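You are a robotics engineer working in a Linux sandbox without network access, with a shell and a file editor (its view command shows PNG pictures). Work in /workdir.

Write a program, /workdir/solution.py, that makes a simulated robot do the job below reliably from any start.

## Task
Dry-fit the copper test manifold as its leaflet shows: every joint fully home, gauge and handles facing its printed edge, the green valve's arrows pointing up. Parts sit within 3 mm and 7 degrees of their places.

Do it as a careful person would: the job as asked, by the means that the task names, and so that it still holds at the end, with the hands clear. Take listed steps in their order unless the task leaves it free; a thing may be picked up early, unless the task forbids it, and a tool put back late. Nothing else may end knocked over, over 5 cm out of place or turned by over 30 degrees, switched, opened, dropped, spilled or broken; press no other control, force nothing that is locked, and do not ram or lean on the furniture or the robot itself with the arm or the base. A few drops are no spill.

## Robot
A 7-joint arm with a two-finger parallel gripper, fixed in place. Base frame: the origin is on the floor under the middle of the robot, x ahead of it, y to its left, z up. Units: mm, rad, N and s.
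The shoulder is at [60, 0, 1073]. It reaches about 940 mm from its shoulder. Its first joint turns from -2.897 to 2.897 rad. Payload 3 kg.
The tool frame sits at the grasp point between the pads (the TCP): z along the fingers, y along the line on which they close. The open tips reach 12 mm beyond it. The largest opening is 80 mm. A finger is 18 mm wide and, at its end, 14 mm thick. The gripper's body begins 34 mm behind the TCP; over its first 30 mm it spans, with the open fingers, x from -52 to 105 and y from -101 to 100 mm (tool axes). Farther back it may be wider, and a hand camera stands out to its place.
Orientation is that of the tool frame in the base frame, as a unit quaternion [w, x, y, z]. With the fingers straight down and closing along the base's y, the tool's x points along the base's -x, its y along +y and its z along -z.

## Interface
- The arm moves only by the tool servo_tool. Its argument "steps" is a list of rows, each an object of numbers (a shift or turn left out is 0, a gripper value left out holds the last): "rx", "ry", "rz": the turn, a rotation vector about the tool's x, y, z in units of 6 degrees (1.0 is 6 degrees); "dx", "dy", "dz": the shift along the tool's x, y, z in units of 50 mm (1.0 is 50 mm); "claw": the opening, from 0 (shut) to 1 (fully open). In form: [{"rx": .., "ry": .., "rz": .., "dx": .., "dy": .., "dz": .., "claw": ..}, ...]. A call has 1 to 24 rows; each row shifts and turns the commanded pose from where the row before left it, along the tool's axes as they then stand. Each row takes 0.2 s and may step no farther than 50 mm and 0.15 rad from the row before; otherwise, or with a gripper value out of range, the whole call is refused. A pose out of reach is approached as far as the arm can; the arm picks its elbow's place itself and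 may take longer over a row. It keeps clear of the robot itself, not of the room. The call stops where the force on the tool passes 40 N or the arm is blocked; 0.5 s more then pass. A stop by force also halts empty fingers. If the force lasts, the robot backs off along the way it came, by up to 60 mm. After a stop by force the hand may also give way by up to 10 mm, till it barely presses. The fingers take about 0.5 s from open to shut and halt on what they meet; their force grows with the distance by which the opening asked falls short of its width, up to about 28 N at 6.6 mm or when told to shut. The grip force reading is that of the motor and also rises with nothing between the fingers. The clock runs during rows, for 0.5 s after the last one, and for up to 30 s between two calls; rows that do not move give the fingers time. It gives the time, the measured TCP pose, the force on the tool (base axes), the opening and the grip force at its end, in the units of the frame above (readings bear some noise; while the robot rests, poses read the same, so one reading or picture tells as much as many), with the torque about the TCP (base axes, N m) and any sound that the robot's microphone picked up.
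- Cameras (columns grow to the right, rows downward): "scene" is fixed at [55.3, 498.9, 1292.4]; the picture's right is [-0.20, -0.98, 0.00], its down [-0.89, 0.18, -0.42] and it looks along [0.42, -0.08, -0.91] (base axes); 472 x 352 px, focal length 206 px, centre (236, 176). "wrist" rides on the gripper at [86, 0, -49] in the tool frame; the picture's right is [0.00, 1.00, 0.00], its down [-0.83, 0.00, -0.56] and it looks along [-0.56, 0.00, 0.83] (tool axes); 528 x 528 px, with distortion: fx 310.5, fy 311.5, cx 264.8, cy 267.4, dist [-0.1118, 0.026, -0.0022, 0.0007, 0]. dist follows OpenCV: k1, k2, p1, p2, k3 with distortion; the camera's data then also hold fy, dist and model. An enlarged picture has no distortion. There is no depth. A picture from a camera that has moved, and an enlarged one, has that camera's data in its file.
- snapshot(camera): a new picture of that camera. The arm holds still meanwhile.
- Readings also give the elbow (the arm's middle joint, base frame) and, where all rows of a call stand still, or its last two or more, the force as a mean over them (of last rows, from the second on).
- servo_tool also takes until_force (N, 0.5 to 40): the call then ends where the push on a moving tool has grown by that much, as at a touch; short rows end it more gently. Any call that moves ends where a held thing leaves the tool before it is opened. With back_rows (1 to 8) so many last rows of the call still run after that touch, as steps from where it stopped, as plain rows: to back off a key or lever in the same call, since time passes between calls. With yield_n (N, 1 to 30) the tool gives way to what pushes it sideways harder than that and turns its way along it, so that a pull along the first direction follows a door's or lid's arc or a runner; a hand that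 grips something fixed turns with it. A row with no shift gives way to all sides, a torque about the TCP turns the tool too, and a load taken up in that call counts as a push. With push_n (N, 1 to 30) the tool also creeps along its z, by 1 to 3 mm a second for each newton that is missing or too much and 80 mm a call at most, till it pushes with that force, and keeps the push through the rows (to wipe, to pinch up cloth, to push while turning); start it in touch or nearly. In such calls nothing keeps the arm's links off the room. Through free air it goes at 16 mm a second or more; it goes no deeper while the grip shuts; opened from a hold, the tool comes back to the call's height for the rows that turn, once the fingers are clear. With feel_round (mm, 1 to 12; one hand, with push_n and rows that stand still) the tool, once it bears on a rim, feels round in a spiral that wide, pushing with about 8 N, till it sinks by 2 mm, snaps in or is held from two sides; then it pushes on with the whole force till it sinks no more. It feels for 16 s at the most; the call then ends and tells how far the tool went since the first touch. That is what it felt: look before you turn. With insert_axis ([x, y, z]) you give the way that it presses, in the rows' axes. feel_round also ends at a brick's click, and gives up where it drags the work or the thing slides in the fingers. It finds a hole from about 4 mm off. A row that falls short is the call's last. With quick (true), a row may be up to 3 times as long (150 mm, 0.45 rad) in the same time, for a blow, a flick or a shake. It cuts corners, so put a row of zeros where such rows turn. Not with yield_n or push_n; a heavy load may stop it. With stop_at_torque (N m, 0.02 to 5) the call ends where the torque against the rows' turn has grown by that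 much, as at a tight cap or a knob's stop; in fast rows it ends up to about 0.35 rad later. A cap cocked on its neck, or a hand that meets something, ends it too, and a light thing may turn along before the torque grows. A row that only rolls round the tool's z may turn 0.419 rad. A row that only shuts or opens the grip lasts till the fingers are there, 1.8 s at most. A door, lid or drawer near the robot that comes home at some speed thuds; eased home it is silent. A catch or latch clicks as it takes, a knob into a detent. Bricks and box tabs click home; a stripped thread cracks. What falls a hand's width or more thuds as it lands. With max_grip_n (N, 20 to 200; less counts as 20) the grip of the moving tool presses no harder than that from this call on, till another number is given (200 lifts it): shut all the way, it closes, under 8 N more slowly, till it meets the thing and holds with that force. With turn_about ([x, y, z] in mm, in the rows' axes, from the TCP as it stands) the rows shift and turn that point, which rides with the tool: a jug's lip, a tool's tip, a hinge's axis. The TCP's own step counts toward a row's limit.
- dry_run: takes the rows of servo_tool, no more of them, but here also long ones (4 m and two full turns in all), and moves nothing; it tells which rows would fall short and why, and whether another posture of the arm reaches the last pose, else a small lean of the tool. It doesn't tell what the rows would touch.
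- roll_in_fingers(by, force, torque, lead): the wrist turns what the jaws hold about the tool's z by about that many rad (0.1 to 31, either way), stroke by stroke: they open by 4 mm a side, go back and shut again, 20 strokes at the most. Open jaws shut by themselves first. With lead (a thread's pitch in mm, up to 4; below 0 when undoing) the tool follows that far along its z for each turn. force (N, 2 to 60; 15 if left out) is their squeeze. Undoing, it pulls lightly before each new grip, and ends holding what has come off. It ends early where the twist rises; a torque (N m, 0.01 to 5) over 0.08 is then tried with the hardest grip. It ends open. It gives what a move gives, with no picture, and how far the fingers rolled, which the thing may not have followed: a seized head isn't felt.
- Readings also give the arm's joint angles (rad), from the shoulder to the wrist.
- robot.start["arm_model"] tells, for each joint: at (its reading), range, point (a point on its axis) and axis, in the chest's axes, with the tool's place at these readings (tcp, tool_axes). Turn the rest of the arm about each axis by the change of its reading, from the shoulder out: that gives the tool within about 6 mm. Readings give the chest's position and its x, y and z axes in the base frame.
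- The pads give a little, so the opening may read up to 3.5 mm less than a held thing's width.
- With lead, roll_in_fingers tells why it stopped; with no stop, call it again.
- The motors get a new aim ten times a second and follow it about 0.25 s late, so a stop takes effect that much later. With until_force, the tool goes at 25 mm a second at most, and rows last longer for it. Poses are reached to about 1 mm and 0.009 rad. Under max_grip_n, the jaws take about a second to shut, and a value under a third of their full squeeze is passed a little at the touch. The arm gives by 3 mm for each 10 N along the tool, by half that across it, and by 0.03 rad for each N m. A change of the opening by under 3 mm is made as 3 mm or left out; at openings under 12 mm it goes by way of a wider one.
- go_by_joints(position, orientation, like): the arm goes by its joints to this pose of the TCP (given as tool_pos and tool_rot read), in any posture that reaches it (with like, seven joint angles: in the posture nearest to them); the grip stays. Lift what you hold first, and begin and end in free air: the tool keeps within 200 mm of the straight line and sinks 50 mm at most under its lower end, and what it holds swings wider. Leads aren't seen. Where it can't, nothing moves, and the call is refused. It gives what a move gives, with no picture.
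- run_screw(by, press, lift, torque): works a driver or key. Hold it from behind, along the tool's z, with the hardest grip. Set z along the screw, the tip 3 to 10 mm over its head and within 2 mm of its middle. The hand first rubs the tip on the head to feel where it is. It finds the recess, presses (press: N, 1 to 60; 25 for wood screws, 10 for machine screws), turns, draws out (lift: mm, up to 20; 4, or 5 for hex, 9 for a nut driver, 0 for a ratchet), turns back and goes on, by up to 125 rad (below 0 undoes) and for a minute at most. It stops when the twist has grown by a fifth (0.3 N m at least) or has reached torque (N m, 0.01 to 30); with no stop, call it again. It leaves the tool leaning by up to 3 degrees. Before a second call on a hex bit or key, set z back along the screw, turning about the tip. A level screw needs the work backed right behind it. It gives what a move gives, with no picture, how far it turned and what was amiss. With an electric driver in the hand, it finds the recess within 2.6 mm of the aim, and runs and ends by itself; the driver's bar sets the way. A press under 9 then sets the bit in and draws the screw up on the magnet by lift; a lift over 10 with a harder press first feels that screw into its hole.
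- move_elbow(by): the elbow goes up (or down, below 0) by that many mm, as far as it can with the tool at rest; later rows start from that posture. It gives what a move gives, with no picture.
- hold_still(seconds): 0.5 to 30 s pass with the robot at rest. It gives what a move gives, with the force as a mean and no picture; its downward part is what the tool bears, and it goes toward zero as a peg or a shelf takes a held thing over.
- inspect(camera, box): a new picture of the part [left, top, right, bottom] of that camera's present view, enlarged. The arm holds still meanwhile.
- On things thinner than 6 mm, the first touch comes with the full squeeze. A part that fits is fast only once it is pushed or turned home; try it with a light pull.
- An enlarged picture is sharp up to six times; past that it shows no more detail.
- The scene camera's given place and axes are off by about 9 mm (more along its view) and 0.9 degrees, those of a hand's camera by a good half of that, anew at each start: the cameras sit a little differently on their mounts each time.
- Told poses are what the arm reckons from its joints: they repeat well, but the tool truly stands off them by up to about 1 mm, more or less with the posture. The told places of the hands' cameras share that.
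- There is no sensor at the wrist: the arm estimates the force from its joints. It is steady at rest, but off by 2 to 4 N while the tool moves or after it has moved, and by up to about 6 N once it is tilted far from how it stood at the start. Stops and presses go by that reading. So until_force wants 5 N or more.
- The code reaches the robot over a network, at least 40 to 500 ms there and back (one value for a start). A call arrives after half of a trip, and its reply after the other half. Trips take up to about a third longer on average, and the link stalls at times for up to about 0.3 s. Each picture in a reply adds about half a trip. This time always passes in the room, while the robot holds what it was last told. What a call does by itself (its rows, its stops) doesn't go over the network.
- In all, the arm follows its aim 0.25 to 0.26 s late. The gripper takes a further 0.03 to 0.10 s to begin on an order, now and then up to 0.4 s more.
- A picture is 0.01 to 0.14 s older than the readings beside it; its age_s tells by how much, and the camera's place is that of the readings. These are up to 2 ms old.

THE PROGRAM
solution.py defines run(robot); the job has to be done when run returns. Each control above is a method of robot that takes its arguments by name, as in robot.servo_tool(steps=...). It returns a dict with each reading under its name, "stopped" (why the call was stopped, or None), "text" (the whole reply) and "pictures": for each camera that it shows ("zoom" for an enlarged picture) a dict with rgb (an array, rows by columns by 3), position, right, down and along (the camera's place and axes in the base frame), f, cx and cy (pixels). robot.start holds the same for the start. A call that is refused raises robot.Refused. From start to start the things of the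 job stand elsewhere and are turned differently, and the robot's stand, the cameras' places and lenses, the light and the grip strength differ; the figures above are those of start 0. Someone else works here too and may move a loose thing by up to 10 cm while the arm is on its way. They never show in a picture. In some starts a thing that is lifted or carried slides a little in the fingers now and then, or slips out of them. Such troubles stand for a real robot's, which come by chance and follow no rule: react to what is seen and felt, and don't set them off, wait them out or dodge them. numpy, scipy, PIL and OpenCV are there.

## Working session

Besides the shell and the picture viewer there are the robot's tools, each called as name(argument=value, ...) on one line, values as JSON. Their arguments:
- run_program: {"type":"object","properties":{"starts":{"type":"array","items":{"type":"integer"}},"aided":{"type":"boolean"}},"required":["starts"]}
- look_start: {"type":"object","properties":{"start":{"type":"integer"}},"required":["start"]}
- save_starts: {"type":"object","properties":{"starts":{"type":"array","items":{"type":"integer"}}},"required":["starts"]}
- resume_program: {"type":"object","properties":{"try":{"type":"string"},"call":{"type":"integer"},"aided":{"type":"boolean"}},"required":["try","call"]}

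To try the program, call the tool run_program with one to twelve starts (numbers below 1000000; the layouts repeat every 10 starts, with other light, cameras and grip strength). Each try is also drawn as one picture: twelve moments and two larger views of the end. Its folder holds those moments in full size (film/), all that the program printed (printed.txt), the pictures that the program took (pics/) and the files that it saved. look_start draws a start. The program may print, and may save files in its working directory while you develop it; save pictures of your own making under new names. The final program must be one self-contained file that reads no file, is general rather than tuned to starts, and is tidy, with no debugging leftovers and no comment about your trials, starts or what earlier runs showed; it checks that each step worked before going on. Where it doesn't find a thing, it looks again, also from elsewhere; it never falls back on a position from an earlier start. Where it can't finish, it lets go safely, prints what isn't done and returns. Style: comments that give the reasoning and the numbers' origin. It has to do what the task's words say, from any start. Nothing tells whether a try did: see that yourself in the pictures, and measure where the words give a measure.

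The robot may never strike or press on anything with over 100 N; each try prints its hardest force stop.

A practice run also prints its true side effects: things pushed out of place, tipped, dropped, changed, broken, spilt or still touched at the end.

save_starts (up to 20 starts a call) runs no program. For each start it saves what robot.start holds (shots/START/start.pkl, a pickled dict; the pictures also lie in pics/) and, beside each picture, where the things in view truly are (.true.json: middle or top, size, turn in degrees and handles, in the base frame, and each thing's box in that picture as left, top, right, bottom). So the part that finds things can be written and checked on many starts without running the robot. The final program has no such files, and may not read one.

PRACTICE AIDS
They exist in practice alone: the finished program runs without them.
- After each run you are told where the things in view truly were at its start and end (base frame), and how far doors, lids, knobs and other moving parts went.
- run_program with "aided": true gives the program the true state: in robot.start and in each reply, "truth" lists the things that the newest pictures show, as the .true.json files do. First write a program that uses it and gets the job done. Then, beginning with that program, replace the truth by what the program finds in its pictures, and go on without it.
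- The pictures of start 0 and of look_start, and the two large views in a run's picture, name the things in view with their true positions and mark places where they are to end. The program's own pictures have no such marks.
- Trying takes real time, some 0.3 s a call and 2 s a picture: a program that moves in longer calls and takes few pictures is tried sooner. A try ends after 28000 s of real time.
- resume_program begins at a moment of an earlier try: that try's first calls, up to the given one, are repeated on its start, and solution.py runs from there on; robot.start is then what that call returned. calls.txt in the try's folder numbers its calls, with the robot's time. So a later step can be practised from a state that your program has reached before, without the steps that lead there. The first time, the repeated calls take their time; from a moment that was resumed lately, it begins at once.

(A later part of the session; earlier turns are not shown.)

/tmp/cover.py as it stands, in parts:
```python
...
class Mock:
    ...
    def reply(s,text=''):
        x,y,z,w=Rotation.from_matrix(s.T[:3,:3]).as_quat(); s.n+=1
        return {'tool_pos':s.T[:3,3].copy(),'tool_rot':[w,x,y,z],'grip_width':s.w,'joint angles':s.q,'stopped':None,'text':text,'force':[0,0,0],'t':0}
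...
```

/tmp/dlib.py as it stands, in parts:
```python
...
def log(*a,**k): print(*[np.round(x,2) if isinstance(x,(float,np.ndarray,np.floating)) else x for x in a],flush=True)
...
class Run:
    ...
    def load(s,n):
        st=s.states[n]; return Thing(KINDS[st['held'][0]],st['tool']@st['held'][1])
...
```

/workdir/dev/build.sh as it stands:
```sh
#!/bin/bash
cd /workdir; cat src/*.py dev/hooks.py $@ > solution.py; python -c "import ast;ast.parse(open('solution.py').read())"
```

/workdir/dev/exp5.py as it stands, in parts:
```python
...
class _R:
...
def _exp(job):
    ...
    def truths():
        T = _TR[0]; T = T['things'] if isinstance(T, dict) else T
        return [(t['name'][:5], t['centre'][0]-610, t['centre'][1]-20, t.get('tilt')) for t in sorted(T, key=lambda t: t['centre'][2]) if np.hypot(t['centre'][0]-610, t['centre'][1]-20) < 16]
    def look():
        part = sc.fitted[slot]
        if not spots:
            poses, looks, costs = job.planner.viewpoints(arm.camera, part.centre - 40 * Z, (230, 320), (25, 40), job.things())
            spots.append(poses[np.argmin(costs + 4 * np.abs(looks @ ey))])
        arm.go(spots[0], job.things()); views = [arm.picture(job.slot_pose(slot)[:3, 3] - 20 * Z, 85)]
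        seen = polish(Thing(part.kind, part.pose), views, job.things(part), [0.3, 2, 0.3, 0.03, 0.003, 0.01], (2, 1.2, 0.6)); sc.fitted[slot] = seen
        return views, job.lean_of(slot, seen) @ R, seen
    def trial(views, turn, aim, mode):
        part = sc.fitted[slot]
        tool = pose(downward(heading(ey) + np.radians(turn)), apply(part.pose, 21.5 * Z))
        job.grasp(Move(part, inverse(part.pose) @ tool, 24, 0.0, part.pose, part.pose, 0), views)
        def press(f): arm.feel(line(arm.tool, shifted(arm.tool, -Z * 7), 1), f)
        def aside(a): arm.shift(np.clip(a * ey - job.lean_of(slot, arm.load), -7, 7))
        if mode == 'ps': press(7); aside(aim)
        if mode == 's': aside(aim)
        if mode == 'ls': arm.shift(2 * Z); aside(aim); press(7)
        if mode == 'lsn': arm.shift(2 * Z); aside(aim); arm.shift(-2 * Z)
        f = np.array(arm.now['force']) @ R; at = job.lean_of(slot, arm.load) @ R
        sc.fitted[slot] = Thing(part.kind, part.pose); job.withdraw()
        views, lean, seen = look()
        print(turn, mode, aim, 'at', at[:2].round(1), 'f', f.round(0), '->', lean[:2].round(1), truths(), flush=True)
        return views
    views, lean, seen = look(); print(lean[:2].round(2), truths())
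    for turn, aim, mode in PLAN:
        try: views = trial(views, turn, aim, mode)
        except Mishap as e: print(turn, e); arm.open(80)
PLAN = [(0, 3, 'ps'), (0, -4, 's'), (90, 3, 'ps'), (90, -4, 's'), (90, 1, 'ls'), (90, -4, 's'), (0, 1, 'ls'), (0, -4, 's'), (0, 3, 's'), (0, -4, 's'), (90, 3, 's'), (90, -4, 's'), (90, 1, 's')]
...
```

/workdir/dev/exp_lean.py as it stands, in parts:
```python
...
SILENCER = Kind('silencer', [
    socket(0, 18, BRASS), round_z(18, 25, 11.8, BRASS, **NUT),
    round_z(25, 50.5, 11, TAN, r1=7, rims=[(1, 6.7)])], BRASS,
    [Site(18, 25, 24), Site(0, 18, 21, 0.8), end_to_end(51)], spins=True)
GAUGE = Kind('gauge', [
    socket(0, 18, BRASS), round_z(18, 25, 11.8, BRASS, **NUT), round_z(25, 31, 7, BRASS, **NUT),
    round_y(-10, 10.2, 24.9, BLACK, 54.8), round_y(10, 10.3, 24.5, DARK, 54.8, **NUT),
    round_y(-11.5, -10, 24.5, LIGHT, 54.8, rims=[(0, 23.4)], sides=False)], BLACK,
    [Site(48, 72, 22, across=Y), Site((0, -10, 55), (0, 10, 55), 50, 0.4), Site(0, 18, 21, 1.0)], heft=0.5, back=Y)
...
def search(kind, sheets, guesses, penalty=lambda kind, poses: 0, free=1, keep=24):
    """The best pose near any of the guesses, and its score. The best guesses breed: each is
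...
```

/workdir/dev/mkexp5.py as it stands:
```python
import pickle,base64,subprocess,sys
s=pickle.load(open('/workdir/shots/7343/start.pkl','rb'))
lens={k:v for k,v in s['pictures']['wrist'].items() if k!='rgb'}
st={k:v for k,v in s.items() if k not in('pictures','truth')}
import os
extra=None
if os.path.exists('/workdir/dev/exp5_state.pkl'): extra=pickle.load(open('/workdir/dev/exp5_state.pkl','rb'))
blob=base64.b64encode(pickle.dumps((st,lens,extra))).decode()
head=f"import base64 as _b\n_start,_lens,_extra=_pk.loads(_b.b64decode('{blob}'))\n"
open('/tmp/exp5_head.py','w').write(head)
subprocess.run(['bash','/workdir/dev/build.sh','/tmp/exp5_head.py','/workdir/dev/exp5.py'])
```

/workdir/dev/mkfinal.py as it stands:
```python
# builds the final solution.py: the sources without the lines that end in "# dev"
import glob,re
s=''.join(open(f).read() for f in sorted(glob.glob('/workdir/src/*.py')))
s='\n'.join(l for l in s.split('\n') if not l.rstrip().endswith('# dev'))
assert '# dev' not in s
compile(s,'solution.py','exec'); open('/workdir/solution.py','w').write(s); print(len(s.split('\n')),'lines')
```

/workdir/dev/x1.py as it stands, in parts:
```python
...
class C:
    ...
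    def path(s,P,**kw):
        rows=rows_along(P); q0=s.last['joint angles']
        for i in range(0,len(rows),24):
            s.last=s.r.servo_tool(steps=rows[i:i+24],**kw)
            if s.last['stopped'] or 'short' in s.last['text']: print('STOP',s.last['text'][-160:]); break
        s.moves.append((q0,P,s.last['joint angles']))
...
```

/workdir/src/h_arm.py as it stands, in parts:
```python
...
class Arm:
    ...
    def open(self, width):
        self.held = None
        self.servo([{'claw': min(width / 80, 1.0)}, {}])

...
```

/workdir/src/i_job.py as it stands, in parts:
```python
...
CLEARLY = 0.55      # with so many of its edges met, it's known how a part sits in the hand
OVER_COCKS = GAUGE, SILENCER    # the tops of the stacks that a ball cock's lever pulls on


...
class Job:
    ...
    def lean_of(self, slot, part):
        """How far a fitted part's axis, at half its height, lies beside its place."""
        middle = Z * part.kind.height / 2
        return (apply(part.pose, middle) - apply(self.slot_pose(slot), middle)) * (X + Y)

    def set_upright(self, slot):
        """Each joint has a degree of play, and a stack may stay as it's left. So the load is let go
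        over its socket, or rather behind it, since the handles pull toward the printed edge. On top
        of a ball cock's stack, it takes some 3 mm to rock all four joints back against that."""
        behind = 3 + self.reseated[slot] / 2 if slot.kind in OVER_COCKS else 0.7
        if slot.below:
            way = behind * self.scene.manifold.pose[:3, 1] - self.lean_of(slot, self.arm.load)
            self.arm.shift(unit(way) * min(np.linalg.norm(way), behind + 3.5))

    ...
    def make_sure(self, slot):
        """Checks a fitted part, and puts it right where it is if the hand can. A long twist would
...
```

resume_program(try="057_start7343", call=579, aided=true)

```text
start 7343: the program ran to its end; ended at 1563 s after 196 calls; force stops 0; side effects: none; picture: runs/062_start7343/film.png
truly, at the start (base frame, mm): short copper riser middle [667.0, 527.0, 755.0], turned 35.0 degrees; blue ball cock middle [464.0, 105.0, 760.0], turned 128.0 degrees; short copper riser middle [516.0, 585.0, 755.0], turned -134.0 degrees; manifold gauge middle [677.0, -32.0, 770.0], turned 105.0 degrees; medium copper riser middle [646.0, 422.0, 785.0], turned -79.0 degrees; wheel valve middle [637.0, -114.0, 765.0], turned -62.0 degrees; hose tail middle [428.0, 573.0, 740.0], turned 17.0 degrees; medium copper riser middle [636.0, 476.0, 785.0], turned -79.0 degrees; check valve middle [608.0, -256.0, 759.0], turned -3.0 degrees; short copper riser middle [381.0, 298.0, 755.0], turned 74.0 degrees; return bend middle [559.0, 139.0, 774.0], turned 70.0 degrees; long copper riser middle [626.0, 530.0, 821.0], turned -79.0 degrees; short copper riser middle [680.0, 284.0, 755.0], turned -157.0 degrees; blue ball cock middle [732.0, -247.0, 760.0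], turned 17.0 degrees; short copper riser middle [680.0, 582.0, 755.0], turned -34.0 degrees; air silencer middle [650.0, 116.0, 774.0], turned 85.0 degrees
truly, at the end (base frame, mm): short copper riser middle [609.0, 320.0, 871.0], turned -156.0 degrees; blue ball cock middle [601.0, 320.0, 834.0], turned -92.0 degrees; short copper riser middle [610.0, 170.0, 894.0], turned 11.0 degrees; manifold gauge middle [677.0, -32.0, 770.0], turned 105.0 degrees; wheel valve middle [585.0, 244.0, 856.0], turned -89.0 degrees; hose tail middle [607.0, 244.0, 892.0], turned -44.0 degrees; check valve middle [610.0, 170.0, 858.0], turned -121.0 degrees; short copper riser middle [610.0, 20.0, 797.0], turned 61.0 degrees; return bend middle [472.0, 251.0, 763.0], turned 157.0 degrees; long copper riser middle [610.0, 95.0, 845.0], turned -6.0 degrees; blue ball cock middle [600.0, 20.0, 834.0], turned -90.0 degrees; short copper riser middle [609.0, 20.0, 871.0], turned 40.0 degrees; air silencer middle [608.0, 20.0, 903.0], turned -90.0 degrees; fittings board middle [509.0, -138.0, 747.0], turned -87.0 degrees; manifold leaflet middle [855.0, 168.0, 863.0], turned -85.0 degrees; spring clamp middle [669.0, -400.0, 742.0], turned -20.0 degrees
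manifold [611.06 169.71 729.09] 0.63061285
[-0.78 -0.39] [('short', 0.0, 0.0, 1), ('blue ', -10.0, 0.0, 2), ('short', -2.0, 1.0, 2), ('air s', -3.0, 1.0, 2)]
0 ps 3 at [0.1 1.8] f [ 0. -1.  1.] -> [-0.8 -1.4] [('short', 0.0, 0.0, 0), ('blue ', -9.0, 0.0, 1), ('short', -1.0, 0.0, 1), ('air s', -1.0, 0.0, 1)]
0 s -4 at [ 0.3 -3.5] f [-0.  2. -1.] -> [-1.1 -2.1] [('short', 0.0, 0.0, 1), ('blue ', -10.0, 0.0, 2), ('short', -2.0, 0.0, 2), ('air s', -3.0, 1.0, 2)]
90 ps 3 at [0.3 1.4] f [ 2. -2.  3.] -> [-0.5 -2.2] [('short', 0.0, 0.0, 0), ('blue ', -10.0, 0.0, 1), ('short', -1.0, 0.0, 1), ('air s', -2.0, 0.0, 1)]
90 s -4 at [ 0.1 -3.9] f [ 1.  1. -1.] -> [ 0.  -3.1] [('short', 0.0, 0.0, 1), ('blue ', -10.0, 0.0, 2), ('short', -2.0, 1.0, 2), ('air s', -3.0, 1.0, 2)]
90 ls 1 at [0.1 0.3] f [ 1. -1. -1.] -> [-0.2 -1.7] [('short', 0.0, 0.0, 0), ('blue ', -9.0, 0.0, 1), ('short', -1.0, 0.0, 1), ('air s', -1.0, 0.0, 1)]
90 s -4 at [ 0.8 -3.7] f [ 0.  1. -1.] -> [-0.4 -2. ] [('short', 0.0, 0.0, 1), ('blue ', -10.0, 0.0, 2), ('short', -2.0, 0.0, 2), ('air s', -3.0, 1.0, 2)]
0 ls 1 at [-0.   1.7] f [1. 0. 1.] -> [ 0.1 -1.9] [('short', 0.0, 0.0, 0), ('blue ', -9.0, 0.0, 1), ('short', -1.0, 0.0, 1), ('air s', -1.0, 0.0, 1)]
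0 s -4 at [ 0.  -3.9] f [ 1. -0. -1.] -> [ 0.2 -2.9] [('short', 0.0, 0.0, 1), ('blue ', -10.0, 0.0, 2), ('short', -2.0, 0.0, 2), ('air s', -3.0, 1.0, 2)]
0 s 3 at [-0.1  1.9] f [ 0. -1.  1.] -> [ 0.3 -3.5] [('short', 0.0, 0.0, 1), ('blue ', -10.0, 0.0, 2), ('short', -2.0, 0.0, 2), ('air s', -3.0, 1.0, 2)]
0 s -4 at [ 0.2 -3.6] f [ 1.  0. -1.] -> [ 0.2 -3.8] [('short', 0.0, 0.0, 1), ('blue ', -10.0, 0.0, 2), ('short', -2.0, 0.0, 2), ('air s', -3.0, 1.0, 2)]
90 s 3 at [0.1 1.1] f [ 1. -4.  2.] -> [ 0.1 -3.3] [('short', 0.0, 0.0, 1), ('blue ', -10.0, 0.0, 2), ('short', -2.0, 1.0, 2), ('air s', -3.0, 1.0, 2)]
90 s -4 at [ 0.2 -4.1] f [-1.  0. -2.] -> [ 0.6 -3.8] [('short', 0.0, 0.0, 1), ('blue ', -10.0, 0.0, 2), ('short', -3.0, 0.0, 2), ('air s', -4.0, 1.0, 2)]
90 s 1 at [0.4 0.6] f [-1. -4.  0.] -> [ 0.7 -2.2] [('short', 0.0, 0.0, 0), ('blue ', -10.0, 0.0, 1), ('short', -1.0, 0.0, 1), ('air s', -2.0, 0.0, 1)]
```

```bash
cd /workdir && cp dev/bak/final_057.py solution.py; ls runs | tail -1
```

```text
062_start7343
```

```bash
cd /workdir && cp runs/062_start7343/exp5_state.pkl dev/ && python - <<'E'
import re
p='dev/exp5.py'; s=open(p).read()
s=re.sub(r"PLAN = .*", "PLAN = [x for t, a, m in [(0,0,'ls'),(90,0,'ls'),(45,1,'ls'),(135,1,'ls'),(0,2,'ls'),(90,2,'ls'),(0,3,'ls'),(90,3,'ls'),(0,-1,'ls'),(45,3,'ps'),(0,4.5,'ps'),(90,4.5,'ps'),(0,1,'ps'),(0,2,'ps')] for x in ((t,-4,'s'),(t,a,m))]", s)
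s=s.replace("lean[:2].round(1), truths(), flush","lean[:2].round(1), [t[1:] for t in truths()], flush")
open(p,'w').write(s)
E
python dev/mkexp5.py
```

```text
(no output)
```

resume_program(try="057_start7343", call=579, aided=true)

```text
start 7343: the program ran to its end; ended at 1765 s after 350 calls; force stops 0; side effects: none; picture: runs/063_start7343/film.png
truly, at the start (base frame, mm): short copper riser middle [667.0, 527.0, 755.0], turned 35.0 degrees; blue ball cock middle [464.0, 105.0, 760.0], turned 128.0 degrees; short copper riser middle [516.0, 585.0, 755.0], turned -134.0 degrees; manifold gauge middle [677.0, -32.0, 770.0], turned 105.0 degrees; medium copper riser middle [646.0, 422.0, 785.0], turned -79.0 degrees; wheel valve middle [637.0, -114.0, 765.0], turned -62.0 degrees; hose tail middle [428.0, 573.0, 740.0], turned 17.0 degrees; medium copper riser middle [636.0, 476.0, 785.0], turned -79.0 degrees; check valve middle [608.0, -256.0, 759.0], turned -3.0 degrees; short copper riser middle [381.0, 298.0, 755.0], turned 74.0 degrees; return bend middle [559.0, 139.0, 774.0], turned 70.0 degrees; long copper riser middle [626.0, 530.0, 821.0], turned -79.0 degrees; short copper riser middle [680.0, 284.0, 755.0], turned -157.0 degrees; blue ball cock middle [732.0, -247.0, 760.0], turned 17.0 degrees; short copper riser middle [680.0, 582.0, 755.0], turned -34.0 degrees; air silencer middle [650.0, 116.0, 774.0], turned 85.0 degrees
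truly, at the end (base frame, mm): short copper riser middle [609.0, 320.0, 871.0], turned -156.0 degrees; blue ball cock middle [601.0, 320.0, 834.0], turned -92.0 degrees; short copper riser middle [610.0, 170.0, 894.0], turned 11.0 degrees; manifold gauge middle [677.0, -32.0, 770.0], turned 105.0 degrees; wheel valve middle [585.0, 244.0, 856.0], turned -89.0 degrees; hose tail middle [607.0, 244.0, 892.0], turned -44.0 degrees; check valve middle [610.0, 170.0, 858.0], turned -121.0 degrees; short copper riser middle [610.0, 20.0, 797.0], turned 62.0 degrees; return bend middle [472.0, 251.0, 763.0], turned 157.0 degrees; long copper riser middle [610.0, 95.0, 845.0], turned -6.0 degrees; blue ball cock middle [600.0, 20.0, 834.0], turned -90.0 degrees; short copper riser middle [609.0, 20.0, 871.0], turned 39.0 degrees; air silencer middle [609.0, 20.0, 903.0], turned -90.0 degrees; fittings board middle [509.0, -138.0, 747.0], turned -87.0 degrees; manifold leaflet middle [855.0, 168.0, 863.0], turned -85.0 degrees; spring clamp middle [669.0, -400.0, 742.0], turned -20.0 degrees
, 1.0, 2), (-3.0, 1.0, 2)]
135 ls 1 at [0.4 0.4] f [-0. -1.  1.] -> [-0.4 -2.1] [(0.0, 0.0, 0), (-9.0, 0.0, 1), (-1.0, 0.0, 1), (-1.0, 0.0, 1)]
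0 s -4 at [ 0.5 -3.7] f [ 1.  1. -2.] -> [-0.7 -2.7] [(0.0, 0.0, 1), (-10.0, 0.0, 2), (-3.0, 0.0, 2), (-3.0, 1.0, 2)]
0 ls 2 at [-0.   3.2] f [ 0. -0.  1.] -> [-0.2 -3.4] [(0.0, 0.0, 1), (-10.0, 0.0, 2), (-2.0, 1.0, 2), (-3.0, 1.0, 2)]
90 s -4 at [-0.2 -4.4] f [-0. -0. -1.] -> [-0.3 -3.9] [(0.0, 0.0, 1), (-10.0, 0.0, 2), (-2.0, 1.0, 2), (-3.0, 1.0, 2)]
90 ls 2 at [0.1 1.4] f [-0. -3.  0.] -> [-0.1 -2.7] [(0.0, 0.0, 1), (-10.0, 0.0, 1), (-1.0, 0.0, 1), (-2.0, 0.0, 1)]
0 s -4 at [ 0.3 -3.8] f [-0.  1. -0.] -> [-0.1 -3.3] [(0.0, 0.0, 1), (-10.0, 0.0, 2), (-2.0, 0.0, 2), (-3.0, 1.0, 2)]
0 ls 3 at [-0.2  3.2] f [ 1.  1. -0.] -> [ 0.4 -3.7] [(0.0, 0.0, 1), (-10.0, 0.0, 2), (-2.0, 1.0, 2), (-3.0, 1.0, 2)]
90 s -4 at [ 0.2 -3.6] f [-1. -0. -1.] -> [-0.2 -3.8] [(0.0, 0.0, 1), (-10.0, 0.0, 2), (-2.0, 1.0, 2), (-3.0, 1.0, 2)]
90 ls 3 at [-0.1  1.7] f [ 0. -3.  1.] -> [ 0.3 -2.5] [(0.0, 0.0, 1), (-10.0, 0.0, 1), (-1.0, 0.0, 1), (-2.0, 0.0, 1)]
0 s -4 at [ 0.5 -4.2] f [ 0.  0. -1.] -> [ 0.3 -3.6] [(0.0, 0.0, 1), (-10.0, 0.0, 2), (-3.0, 0.0, 2), (-4.0, 1.0, 2)]
0 ls -1 at [-0.2 -0.8] f [ 2. -1.  1.] -> [ 0.4 -1.9] [(0.0, 0.0, 0), (-9.0, 0.0, 1), (-1.0, 0.0, 1), (-1.0, 0.0, 1)]
45 s -4 at [ 0.4 -4. ] f [0. 0. 0.] -> [ 0.2 -1.9] [(0.0, 0.0, 1), (-10.0, 0.0, 2), (-3.0, 0.0, 2), (-4.0, 1.0, 2)]
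45 ps 3 at [-0.1  1.6] f [ 1. -3.  3.] -> [ 0.7 -2.2] [(0.0, 0.0, 0), (-10.0, 0.0, 1), (-1.0, 0.0, 1), (-2.0, 0.0, 1)]
0 s -4 at [-0.4 -3.2] f [2. 1. 0.] -> [ 0.8 -3.2] [(0.0, 0.0, 1), (-10.0, 0.0, 2), (-2.0, 0.0, 2), (-3.0, 0.0, 2)]
0 ps 4.5 at [0.4 3.3] f [ 1. -2.  3.] -> [ 1.2 -3.9] [(0.0, 0.0, 1), (-10.0, 0.0, 2), (-2.0, 0.0, 2), (-3.0, 0.0, 2)]
90 s -4 at [-0.3 -3.6] f [ 0.  2. -0.] -> [ 0.7 -3.5] [(0.0, 0.0, 1), (-10.0, 0.0, 2), (-2.0, 1.0, 2), (-3.0, 1.0, 2)]
90 ps 4.5 at [0.1 1.6] f [ 1. -4.  3.] -> [ 1.2 -2.3] [(0.0, 0.0, 0), (-10.0, 0.0, 1), (-1.0, 0.0, 1), (-2.0, 0.0, 1)]
0 s -4 at [ 0.  -3.8] f [ 2. -1.  0.] -> [ 0.5 -3.6] [(0.0, 0.0, 1), (-10.0, 0.0, 2), (-2.0, 1.0, 2), (-3.0, 1.0, 2)]
0 ps 1 at [ 0.1 -0.5] f [ 2. -3.  3.] -> [ 0.4 -2. ] [(0.0, 0.0, 0), (-9.0, 0.0, 1), (-1.0, 0.0, 1), (-1.0, 0.0, 1)]
0 s -4 at [-0.1 -4.3] f [1. 2. 1.] -> [ 0.8 -3.4] [(0.0, 0.0, 1), (-10.0, 0.0, 2), (-2.0, 0.0, 2), (-3.0, 1.0, 2)]
0 ps 2 at [-0.2  1.1] f [-1. -2.  1.] -> [ 1.  -2.1] [(0.0, 0.0, 0), (-10.0, 0.0, 1), (-1.0, 0.0, 1), (-1.0, 0.0, 1)]
```

```bash
cd /workdir && cp dev/bak/final_057.py solution.py
```

```text
(no output)
```

```bash
cd /workdir && head -9 runs/063_start7343/printed.txt
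```

```text
[-1.13 -0.2 ] [('short', 0.0, 0.0, 1), ('blue ', -10.0, 0.0, 2), ('short', -2.0, 1.0, 2), ('air s', -3.0, 1.0, 2)]
0 s -4 at [-0.4 -3.5] f [2. 3. 0.] -> [-1.5 -0.5] [(0.0, 0.0, 1), (-10.0, 0.0, 2), (-2.0, 1.0, 2), (-3.0, 1.0, 2)]
0 ls 0 at [-0.2  0.9] f [1. 0. 1.] -> [-0.8 -1. ] [(0.0, 0.0, 1), (-10.0, 0.0, 1), (-1.0, 0.0, 1), (-2.0, 0.0, 1)]
90 s -4 at [ 0.1 -4.1] f [ 1.  1. -1.] -> [-1.2 -1.1] [(0.0, 0.0, 1), (-10.0, 0.0, 2), (-2.0, 1.0, 2), (-3.0, 1.0, 2)]
90 the silencer seems to have been moved
45 s -4 at [-0.7 -3.4] f [ 1.  2. -0.] -> [-1.3 -1. ] [(0.0, 0.0, 1), (-10.0, 0.0, 2), (-2.0, 0.0, 2), (-3.0, 0.0, 2)]
45 ls 1 at [-0.6  1.1] f [ 0. -2.  0.] -> [-0.4 -1.9] [(0.0, 0.0, 0), (-10.0, 0.0, 1), (-1.0, 0.0, 1), (-2.0, 0.0, 1)]
135 s -4 at [-0.5 -4.2] f [-1.  1. -2.] -> [-0.7 -2.6] [(0.0, 0.0, 1), (-10.0, 0.0, 2), (-2.0, 1.0, 2), (-3.0, 1.0, 2)]
135 ls 1 at [0.4 0.4] f [-0. -1.  1.] -> [-0.4 -2.1] [(0.0, 0.0, 0), (-9.0, 0.0, 1), (-1.0, 0.0, 1), (-1.0, 0.0, 1)]
```

```bash
cd /workdir/dev && export OMP_NUM_THREADS=1 OPENBLAS_NUM_THREADS=1 && sed -n 1,40p dlib.py | cut -c1-170; cat > k13.py <<'E'
import glob,os,re,pickle,numpy as np
np.set_printoptions(suppress=True,precision=0,linewidth=200)
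def loadall(p):
    out=[]
    with open(p,'rb') as h:
        while True:
            try: out.append(pickle.load(h))
            except Exception: break
    return out
for d in sorted(glob.glob('/workdir/runs/*')):
    if not os.path.exists(d+'/log.txt') or not os.path.exists(d+'/states.pkl'): continue
    L=open(d+'/log.txt').read()
    if 'slipped out' not in L: continue
    S=loadall(d+'/states.pkl')
    for i,(n,name,k,st) in enumerate(S[:-2]):
        nxt=S[i+1][3]
        if st.get('held') and 'manifold' in st and not nxt['held'] and st['opening']<6:
            M=st['manifold']; kind=st['held'][0]
            T=st['tool']@st['held'][1]; p=(T[:3,3]+T[:3,2]*27-M[:3,3])@M[:3,:3]
            before=[t[1][:3,3] for t in st['loose'] if t[0]==kind]
            found=None
            for m in range(i+1,min(i+120,len(S))):
                c=[t for t in S[m][3]['loose'] if t[0]==kind and all(np.linalg.norm(t[1][:3,3]-b)>12 for b in before)]
                if c: found=(c[0][1][:3,3]+c[0][1][:3,2]*27-M[:3,3])@M[:3,:3]; break
            print(d[-14:],n,f'{kind:13s}',p,found,None if found is None else round(np.linalg.norm((found-p)[:2])))
E
python k13.py
```

```text
import pickle,json,glob,sys,time
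def log(*a,**k): print(*[np.round(x,2) if isinstance(x,(float,np.ndarray,np.floating)) else x for x in a],flush=True)
for _f in sorted(glob.glob('/workdir/src/*.py')): exec(compile(open(_f).read(),_f,'exec'))
np.set_printoptions(suppress=True,precision=2,linewidth=170)
def draw(view,pts,im=None,s=2,col=(0,255,0),cam=False):
    if im is None: im=cv2.resize(view.rgb[:,:,::-1],None,fx=s,fy=s,interpolation=cv2.INTER_CUBIC)
    uv=view.pixels(pts) if cam else view.project(pts)
    for u in uv[view.inside(uv)]:
        cv2.circle(im,tuple(int(round(c)) for c in ((u+0.5)*s-0.5)*4),3,col,-1,cv2.LINE_AA,2)
    return im
def grid(ims,cols,name,flip=False):
    h=max(i.shape[0] for i in ims); w=max(i.shape[1] for i in ims)
    ims=[np.pad(i[::-1,::-1] if flip else i,((0,h-i.shape[0]),(0,w-i.shape[1]),(0,0))) for i in ims]
    while len(ims)%cols: ims.append(ims[0]*0)
    cv2.imwrite(name,np.vstack([np.hstack(ims[i:i+cols]) for i in range(0,len(ims),cols)]))
CAM = pose([[0, -.8266, -.5627], [1, 0, 0], [0, -.5627, .8266]], [85.9, 0, -48.3])
def loadcal(f,cam=None):
    cam=cam or Camera(CAM); vs=[]
    for tag,p,R,w,q,pic in pickle.load(open(f,'rb')):
        v=cam.take(pic,w); v.tag=tag; v.q=q; v.wide=pic.get('dist') is not None; vs.append(v)
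    return cam,vs
def freefit(views,build,x0,prior,spreads,pitch=1.5,occl=None,rounds=3,verbose=False):
    """build(x,view)->(shape,T camera-from-model); dimensions may depend on x"""
    x=np.array(x0,float); x0=x.copy(); prior=np.array(prior,float)
    for spread in spreads:
      for _ in range(rounds):
        H=np.diag(1/prior**2); g=(x0-x)/prior**2; res=[]
        for v in views:
            def pts(x):
                sh,T=build(x,v); eye=inverse(T)[:3,3]
                f=[s.edges(eye,pitch) for s in sh.solids]
                return sh,T,eye,np.vstack([a for a,b in f]),np.vstack([b for a,b in f])
            sh,T,eye,P,Tn=pts(x)
            aside=0.05*unit(np.cross(P-eye,Tn))
            seen=~(sh.hides(eye,P+aside)&sh.hides(eye,P-aside))
            seen&=v.inside(v.pixels(apply(T,P)),4)
            if occl: seen&=~occl(v,apply(T,P))
            if seen.sum()<5: continue
            uv=v.pixels(apply(T,P[seen])); al=unit(v.pixels(apply(T,P[seen]+0.2*Tn[seen]))-uv); n=np.column_stack([-al[:,1],al[:,0]])
            scale=v.K[0,0]/apply(T,P[seen])[:,2].mean(); width=max(spread*scale,0.8)
```

```bash
cd /workdir && ls runs/044_start141 runs/037_start126; grep -n -B3 -A3 "slipped out" runs/044_start141/log.txt | cut -c1-200 | head -40
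```

```text
runs/037_start126:
calls.txt
film
film.png
log.txt
pics
places.npy
printed.txt
solution.py
start.pkl
states.pkl
truth.pkl

runs/044_start141:
calls.txt
film
film.png
log.txt
pics
places.npy
printed.txt
solution.py
start.pkl
states.pkl
truth.pkl
27-[66 203s] grip 15.40 16.00 [0.04 0.36 0.44]
28-[67 204s]   reply stopped in row 2: the held thing left the tool; the commanded pose is now the measured one stopped in row 2: the held thing left the tool; the commanded pose is now the measured o
29-[80 219s] search_near ((short riser [-148.   67.   25.] 0.68))
30:[80 219s] MISHAP the short riser slipped out of the fingers 
31-[80 219s] ===== the short riser over socket 1 200.50
32-[86 228s] examine short riser [-148.   67.   25.] ((short riser [-148.   66.   25.] 0.78 (((short 612 0.77)) 2.00 0.88) T:[-1.2 -0.1 -0.1] yaw - tilt 0/0))
33-[86 228s] move True 0.22 16.00 0 [-0. -0. 44.] lean (0 0)
--
81-[202 357s]   reply stopped in row 6: the held thing left the tool; the commanded pose is now the measured one heard: thud
82-stopped in row 6: the held thing left the tool; the commanded pose is now the measured one
83-[211 371s] search_near ((medium riser [-299.   21.   54.] 0.64))
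84:[211 371s] MISHAP the medium riser slipped out of the fingers 
85-[211 371s] ===== the medium riser over socket 3 468.20
86-[215 379s] examine medium riser [-299.   21.   54.] ((medium riser [-299.   20.   55.] 0.77 (((mediu 842 0.77)) 2.00 0.84) T:[-1.4 -1.1 -0.4] yaw - tilt 0/0))
87-[215 379s] move True 0.21 16.00 0 [-13.  -0.  64.] lean (12 11)
--
194-[455 648s] grip 15.40 16.00 [ 0.67 -0.32 -0.06]
195-[456 648s]   reply stopped in row 2: the held thing left the tool; the commanded pose is now the measured one stopped in row 2: the held thing left the tool; the commanded pose is now the measured
196-[466 664s] search_near ((short riser [  45. -149.   25.] 0.56))
197:[466 664s] MISHAP the short riser slipped out of the fingers 
198-[466 664s] ===== the short riser over socket 1 1020.10
199-[470 670s] examine short riser [  45. -149.   25.] ((short riser [  45. -150.   25.] 0.74 (((short 497 0.76)) 2.00 0.84) T:[-1.2 -0.6 -0.1] yaw - tilt 0/180))
200-[470 671s] move True 0.04 16.00 0 [-0. -0. 44.] lean (0 0)
```

```bash
cd /workdir/dev && python - <<'E'
s=open('k13.py').read()
s=s.replace("if st.get('held') and 'manifold' in st and not nxt['held'] and st['opening']<6:","if st.get('held') and 'manifold' in st and not nxt['held'] and re.search(r'\\[%d \\d+s\\]   reply.*left the tool'%n,L):")
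s=s.replace("T=st['tool']@st['held'][1]","T=nxt['tool']@st['held'][1]")
s=s.replace("print(d[-14:],n,","print(d[-14:],n,'went',round(np.linalg.norm((nxt['tool']-st['tool'])[:3,3])),")
open('k13.py','w').write(s)
E
python k13.py
```

```text
ns/012_start28 91 went 275 short riser   [ 38.  56. 238.] [-13.  98.   8.] 66
ns/013_start26 158 went 46 medium riser  [-301.   88.   91.] [-278.  164.    8.] 79
ns/014_start27 242 went 2 ball cock     [183. -93.  75.] [ 180. -170.   14.] 77
ns/014_start27 303 went 165 ball cock     [ 419. -212.  238.] [ 420. -214.   27.] 2
ns/015_start25 132 went 44 short riser   [-17. -93.  81.] [ -29. -102.   27.] 15
ns/015_start25 464 went 170 short riser   [-10. -31. 203.] [-41. -68.   8.] 48
ns/015_start54 352 went 100 check valve   [ 28. -44. 166.] [ 21. -72.  13.] 29
ns/015_start56 182 went 441 long riser    [ 74.  -2. 115.] [ 57.   7. 139.] 20
ns/015_start56 575 went 109 gauge         [391. -25. 199.] [389. -23.  45.] 3
ns/016_start25 104 went 32 short riser   [ -80. -150.   38.] [-107. -181.    8.] 42
ns/016_start25 323 went 85 gauge         [297. 108. 156.] [333.  95.  17.] 38
ns/017_start25 111 went 273 hose tail     [ -90. -160.  113.] [ -73. -223.   11.] 65
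ns/017_start25 672 went 46 return bend   [-449. -220.   73.] [-471. -216.   27.] 22
ns/017_start25 860 went 46 hose tail     [-480.   -3.   56.] [-482.   41.   11.] 44
ns/017_start25 952 went 40 silencer      [ 159. -182.   98.] [ 166. -198.   27.] 17
ns/021_start61 132 went 219 short riser   [  50. -171.  126.] [  11. -167.    8.] 39
ns/021_start61 391 went 107 short riser   [-120.  -85.  271.] [-170. -101.    8.] 53
ns/021_start62 73 went 517 hose tail     [-488. -143.  127.] [-534. -168.   11.] 53
ns/021_start62 158 went 99 medium riser  [-206.   39.  145.] [-198.   90.    8.] 52
ns/021_start62 387 went 45 check valve   [ 224. -178.   73.] [ 224. -177.   31.] 0
ns/021_start62 552 went 46 silencer      [277. -21.  92.] [253.   6.  28.] 37
ns/021_start68 311 went 7 check valve   [  51. -160.   80.] [  54. -156.   31.] 5
ns/021_start68 461 went 46 short riser   [-504. -151.   53.] [-494. -113.    8.] 39
ns/028_start73 416 went 183 short riser   [-317.   10.  246.] [-315.    1.   28.] 10
s/034_start101 299 went 46 wheel valve   [ 183. -147.   73.] [ 174. -148.   27.] 9
s/034_start104 327 went 45 check valve   [  73. -134.   72.] [  72. -133.   27.] 2
s/034_start105 492 went 46 short riser   [-460. -210.   73.] [-458. -211.   27.] 2
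s/035_start115 607 went 45 return bend   [-120. -160.   72.] [-113. -149.   10.] 13
s/035_start115 903 went 67 return bend   [ 156. -133.  110.] [188. -50.  19.] 89
s/035_start115 1262 went 35 return bend   [ 146. -147.   56.] [ 132. -141.   10.] 16
s/035_start117 157 went 46 medium riser  [-314.   35.   90.] [-314.   34.   44.] 1
s/037_start120 76 went 114 short riser   [-164.  -36.  105.] [-168.  -81.    8.] 45
s/037_start120 610 went 46 return bend   [-101. -209.   73.] [-111. -205.   27.] 11
s/037_start126 93 went 396 short riser   [104.   8. 143.] [ 17. 108.   8.] 133
s/037_start126 343 went 47 check valve   [ 118. -226.   73.] [ 118. -227.   31.] 1
s/037_start126 423 went 285 short riser   [-79.  68. 260.] [34.  5. 27.] 129
s/037_start126 484 went 46 long riser    [ 76.  -2. 129.] [114.  96.   9.] 105
s/037_start126 648 went 104 check valve   [-84. -98. 210.] [ -94. -114.   31.] 19
s/039_start126 518 went 41 hose tail     [-261.  -53.  210.] [-316.  -77.   28.] 60
s/040_start131 449 went 177 short riser   [-77. -56. 377.] [-258.   78.    8.] 225
s/040_start133 61 went 40 silencer      [ -30. -199.   85.] [ -80. -198.   11.] 50
s/041_start131 77 went 46 long riser    [ 76.  -3. 129.] [120. 131.  12.] 141
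s/044_start141 67 went 46 short riser   [-146.   69.   73.] [-148.   67.   23.] 4
s/044_start141 202 went 127 medium riser  [-295.   11.  214.] [-300.   20.   44.] 10
s/044_start141 456 went 46 short riser   [  41. -150.   73.] [  45. -149.   23.] 4
/048_start3312 343 went 151 check valve   [123. -66. 238.] [133. -71.  27.] 11
/048_start3312 366 went 46 check valve   [132. -71.  73.] [131. -73.  27.] 2
```

```bash
cd /workdir && python - <<'E'
p='src/i_job.py'; s=open(p).read()
old="OVER_COCKS = GAUGE, SILENCER    # the tops of the stacks that a ball cock's lever pulls on\n"
new="""# The tops of the stacks that a ball cock's lever pulls on, and how far behind its socket each is let
# go, try by try. It takes some 3 mm to rock all four joints back, but let go from that far, the light
# silencer's stack swings right over to the front again.
OVER_COCKS = {GAUGE: (3, 1.5, 4), SILENCER: (1.5, 0.5, 2.2)}
"""
assert old in s; s=s.replace(old,new)
old='''        over its socket, or rather behind it, since the handles pull toward the printed edge. On top
        of a ball cock's stack, it takes some 3 mm to rock all four joints back against that."""
        behind = 3 + self.reseated[slot] / 2 if slot.kind in OVER_COCKS else 0.7
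'''
new='''        over its socket, or rather behind it, since the handles pull toward the printed edge."""
        behind = OVER_COCKS[slot.kind][self.reseated[slot] % 3] if slot.kind in OVER_COCKS else 0.7
'''
assert old in s; s=s.replace(old,new)
open(p,'w').write(s)
p='dev/exp5.py'; s=open(p).read()
s=s.replace("[0.3, 2, 0.3, 0.03, 0.003, 0.01]","SEATED")
a=s.index("    for turn, aim, mode in PLAN:"); b=s.index("PLAN = ")
s=s[:a]+"""    for k in range(7):
        try:
            views = trial(views, 45 * k, -4, 's'); job.reseated[slot] = (2, 2, 2, 0, 0, 1, 2)[k] % 3 - 3
            m = job.measure
            def spy(slot, least=0.4):
                r = m(slot, least); print('   measured', (job.lean_of(slot, sc.fitted[slot]) @ R)[:2].round(1), 'n', job.reseated[slot] % 3, truths()[-1:], flush=True); return r
            job.measure = spy
            try: job.make_sure(slot)
            finally: del job.measure
            views, lean, seen = look()
        except Mishap as e: print(k, e); arm.open(80)
"""+s[b:]
open(p,'w').write(s)
E
python dev/mkexp5.py
```

```text
(no output)
```

resume_program(try="057_start7343", call=579, aided=true)

```text
start 7343: the program ran to its end; ended at 1629 s after 254 calls; force stops 0; side effects: none; picture: runs/064_start7343/film.png
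truly, at the start (base frame, mm): short copper riser middle [667.0, 527.0, 755.0], turned 35.0 degrees; blue ball cock middle [464.0, 105.0, 760.0], turned 128.0 degrees; short copper riser middle [516.0, 585.0, 755.0], turned -134.0 degrees; manifold gauge middle [677.0, -32.0, 770.0], turned 105.0 degrees; medium copper riser middle [646.0, 422.0, 785.0], turned -79.0 degrees; wheel valve middle [637.0, -114.0, 765.0], turned -62.0 degrees; hose tail middle [428.0, 573.0, 740.0], turned 17.0 degrees; medium copper riser middle [636.0, 476.0, 785.0], turned -79.0 degrees; check valve middle [608.0, -256.0, 759.0], turned -3.0 degrees; short copper riser middle [381.0, 298.0, 755.0], turned 74.0 degrees; return bend middle [559.0, 139.0, 774.0], turned 70.0 degrees; long copper riser middle [626.0, 530.0, 821.0], turned -79.0 degrees; short copper riser middle [680.0, 284.0, 755.0], turned -157.0 degrees; blue ball cock middle [732.0, -247.0, 760.0], turned 17.0 degrees; short copper riser middle [680.0, 582.0, 755.0], turned -34.0 degrees; air silencer middle [650.0, 116.0, 774.0], turned 85.0 degrees
truly, at the end (base frame, mm): short copper riser middle [609.0, 320.0, 871.0], turned -156.0 degrees; blue ball cock middle [601.0, 320.0, 834.0], turned -92.0 degrees; short copper riser middle [610.0, 170.0, 894.0], turned 11.0 degrees; manifold gauge middle [677.0, -32.0, 770.0], turned 105.0 degrees; wheel valve middle [585.0, 244.0, 856.0], turned -89.0 degrees; hose tail middle [607.0, 244.0, 892.0], turned -44.0 degrees; check valve middle [610.0, 170.0, 858.0], turned -121.0 degrees; short copper riser middle [610.0, 20.0, 797.0], turned 62.0 degrees; return bend middle [472.0, 251.0, 763.0], turned 157.0 degrees; long copper riser middle [610.0, 95.0, 845.0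], turned -6.0 degrees; blue ball cock middle [601.0, 20.0, 834.0], turned -89.0 degrees; short copper riser middle [609.0, 20.0, 871.0], turned 37.0 degrees; air silencer middle [609.0, 20.0, 903.0], turned -90.0 degrees; fittings board middle [509.0, -138.0, 747.0], turned -87.0 degrees; manifold leaflet middle [855.0, 168.0, 863.0], turned -85.0 degrees; spring clamp middle [669.0, -400.0, 742.0], turned -20.0 degrees
[ 0.32 -1.71] [('short', 0.0, 0.0, 1), ('blue ', -10.0, 0.0, 2), ('short', -2.0, 1.0, 2), ('air s', -3.0, 1.0, 2)]
0 s -4 at [ 0.6 -3.8] f [ 1.  2. -0.] -> [ 0.9 -1.5] [(0.0, 0.0, 1), (-10.0, 0.0, 2), (-2.0, 0.0, 2), (-3.0, 1.0, 2)]
   measured [-1.  -3.6] n 2 [('air s', -3.0, 1.0, 2)]
0 the silencer seems to have been moved
45 s -4 at [ 0.1 -3.5] f [0. 1. 1.] -> [-0.3 -3.7] [(0.0, 0.0, 1), (-10.0, 0.0, 2), (-2.0, 0.0, 2), (-3.0, 1.0, 2)]
   measured [ 0.2 -3.6] n 2 [('air s', -3.0, 1.0, 2)]
   measured [ 0.3 -1.1] n 0 [('air s', -1.0, 0.0, 0)]
90 s -4 at [ 0.1 -3.8] f [-0.  1.  1.] -> [ 0.5 -3.7] [(0.0, 0.0, 1), (-10.0, 0.0, 2), (-2.0, 1.0, 2), (-3.0, 1.0, 2)]
   measured [-0.2 -3.3] n 2 [('air s', -3.0, 1.0, 2)]
   measured [ 0.9 -2.3] n 0 [('air s', -1.0, 0.0, 1)]
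   measured [ 0.6 -1.5] n 1 [('air s', -1.0, 0.0, 1)]
135 s -4 at [ 0.3 -3.8] f [1. 1. 1.] -> [ 0.4 -3.7] [(0.0, 0.0, 1), (-10.0, 0.0, 2), (-2.0, 1.0, 2), (-3.0, 1.0, 2)]
   measured [ 0.1 -4.3] n 0 [('air s', -3.0, 1.0, 2)]
   measured [ 0.9 -2.1] n 1 [('air s', -1.0, 0.0, 1)]
   measured [ 0.1 -1.5] n 2 [('air s', -1.0, 0.0, 1)]
180 s -4 at [ 0.7 -4. ] f [-0.  1. -0.] -> [ 0.6 -3.8] [(0.0, 0.0, 1), (-10.0, 0.0, 2), (-2.0, 0.0, 2), (-3.0, 1.0, 2)]
   measured [-0.6 -3.6] n 0 [('air s', -3.0, 1.0, 2)]
   measured [ 0.3 -2.7] n 1 [('air s', -2.0, 0.0, 1)]
   measured [-0.3 -2.7] n 2 [('air s', -2.0, 0.0, 1)]
5 no clear way was found for the hand
270 s -4 at [-0.4 -4. ] f [ 2.  1. -1.] -> [ 0.3 -3.3] [(0.0, 0.0, 1), (-10.0, 0.0, 2), (-2.0, 1.0, 2), (-3.0, 1.0, 2)]
   measured [ 0.2 -3.9] n 2 [('air s', -3.0, 1.0, 2)]
   measured [ 1.2 -1.4] n 0 [('air s', -1.0, 0.0, 1)]
```

```bash
cd /workdir && cp dev/bak/final_057.py solution.py
```

```text
(no output)
```

```bash
cd /workdir && grep -h "pick" runs/064_start7343/log.txt | cut -c1-110; grep -h "pick" runs/063_start7343/log.txt | cut -c1-110 | head -8; sed -n 325,337p src/f_scene.py
```

```text
[4 4s] pick [-0.11  0.22 -0.34] 0.53 0.63 1.00 0.77 T:[-2.1  1.4 -0.5] yaw - tilt 2/4
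[23 19s] pick [-0.   -0.06 -0.04] 0.70 0.27 1.00 0.68 T:[-0.3  0.3  0.4] yaw - tilt 2/2
[26 21s] pick [ 0.   -1.02  0.57] 0.88 0.91 1.00 0.81 T:[-0.3  1.3 -0.2] yaw - tilt 2/2
[42 32s] pick [-0.06  0.15  0.19] 0.86 0.88 1.00 0.80 T:[-0.2  1.3 -0.2] yaw - tilt 2/2
[60 43s] pick [-0.05  0.43 -0.19] 0.87 0.88 1.00 0.84 T:[-0.2  0.6  0. ] yaw - tilt 0/1
[76 53s] pick [-0.28 -0.24 -0.08] 0.82 0.87 1.00 0.75 T:[-0.4  1.4 -0.1] yaw - tilt 2/2
[92 65s] pick [ 0.06 -0.1   0.2 ] 0.80 0.88 1.00 0.84 T:[ 0.3  1.3 -0.5] yaw - tilt 1/1
[110 80s] pick [-0.07  0.38 -0.06] 0.85 0.88 1.00 0.87 T:[-0.   0.6 -0.1] yaw - tilt 1/1
[126 92s] pick [0.1  0.05 0.34] 0.79 0.88 1.00 0.71 T:[ 0.3  1.3 -0.6] yaw - tilt 2/2
[142 104s] pick [0.03 0.02 0.41] 0.80 0.88 1.00 0.82 T:[ 0.1  1.1 -0.5] yaw - tilt 1/1
[160 119s] pick [-0.05  0.25 -0.05] 0.87 0.83 1.00 0.84 T:[ 0.3  0.5 -0.3] yaw - tilt 1/1
[179 132s] pick [-0.03 -0.06 -0.02] 0.69 0.42 1.00 0.61 T:[-0.3  0.8  0.1] yaw - tilt 2/2
[198 148s] pick [ 0.09 -0.12  0.05] 0.76 0.86 1.00 0.80 T:[-0.3  0.7  0.1] yaw - tilt 1/1
[221 164s] pick [-0.33 -0.17  0.1 ] 0.76 0.85 1.00 0.84 T:[-0.4  1.  -0.1] yaw - tilt 1/2
[238 176s] pick [ 0.06 -0.02  0.06] 0.90 0.88 1.00 0.81 T:[-0.   1.5 -0.1] yaw - tilt 2/2
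[4 4s] pick [-1.23 -1.28  0.55] 0.48 0.63 1.00 0.71 T:[-2.5  1.4  0.1] yaw - tilt 2/4
[16 12s] pick [-1.15 -1.64  0.39] 0.49 0.64 1.00 0.70 T:[-2.3  1.5  0.2] yaw - tilt 2/4
[30 20s] pick [-1.63 -1.03  0.62] 0.88 0.89 1.00 0.79 T:[-0.3  0.5 -0.1] yaw - tilt 1/1
[42 27s] pick [-0.37 -0.69  0.64] 0.30 0.28 1.00 0.79 T:[-2.5  0.7 -0.1] yaw - tilt 2/1
[45 29s] pick [-1.18  0.52 -0.44] 0.51 0.75 1.00 0.81 T:[-1.7 -0.5  1. ] yaw - tilt 2/4
[57 35s] pick [-0.88  0.35 -0.77] 0.41 0.78 1.00 0.82 T:[-2.  -1.3  1.3] yaw - tilt 2/3
[71 44s] pick [-0.27 -0.89  0.69] 0.85 0.86 1.00 0.86 T:[-0.8  0.8 -0.2] yaw - tilt 1/1
[83 50s] pick [-0.78 -0.23  0.41] 0.77 0.86 1.00 0.85 T:[-0.5  0.8 -0.1] yaw - tilt 2/2
        seen, right = np.sum([sheet.tally(thing) for sheet in sheets], 0)
        thing.note = [(t.kind.name[:5], round(s), round(t.merit, 2)) for s, t in zip(scores, things)], round(seen, 1), round(right / max(seen, .8), 2)  # dev
        thing.merit *= min(right / max(seen, 0.8) / 0.7, 1) * min(max(scores) / 150, 1)
        return thing if thing.merit > 0.4 else None

    def shows(self, thing, views, instead_of=None):
        """How much of the thing the views should show, and what share of that has its colour."""
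        reach = thing.kind.shape.reach
        views = [view.around(thing.centre, reach + 5, 0.9) for view in views if view.sees(thing.centre)]
        seen, right = sum((Evidence(view, self.things(thing, instead_of)).tally(thing) for view in views), np.zeros(2))
        return seen, right / max(seen, 1e-3)

    def review(self, views, middle, size):
```

```bash
cd /workdir && python dev/mkfinal.py && python dev/lint.py; diff dev/bak/final_057.py solution.py; cp solution.py dev/bak/final_065.py; rm -rf dev/bak/src_065; cp -r src dev/bak/src_065
```

```text
2787 lines
long lines []
unused def run
[]
2028c2028,2031
< OVER_COCKS = GAUGE, SILENCER    # the tops of the stacks that a ball cock's lever pulls on
---
> # The tops of the stacks that a ball cock's lever pulls on, and how far behind its socket each is let
> # go, try by try. It takes some 3 mm to rock all four joints back, but let go from that far, the light
> # silencer's stack swings right over to the front again.
> OVER_COCKS = {GAUGE: (3, 1.5, 4), SILENCER: (1.5, 0.5, 2.2)}
2535,2537c2538,2539
<         over its socket, or rather behind it, since the handles pull toward the printed edge. On top
<         of a ball cock's stack, it takes some 3 mm to rock all four joints back against that."""
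<         behind = 3 + self.reseated[slot] / 2 if slot.kind in OVER_COCKS else 0.7
---
>         over its socket, or rather behind it, since the handles pull toward the printed edge."""
>         behind = OVER_COCKS[slot.kind][self.reseated[slot] % 3] if slot.kind in OVER_COCKS else 0.7
```

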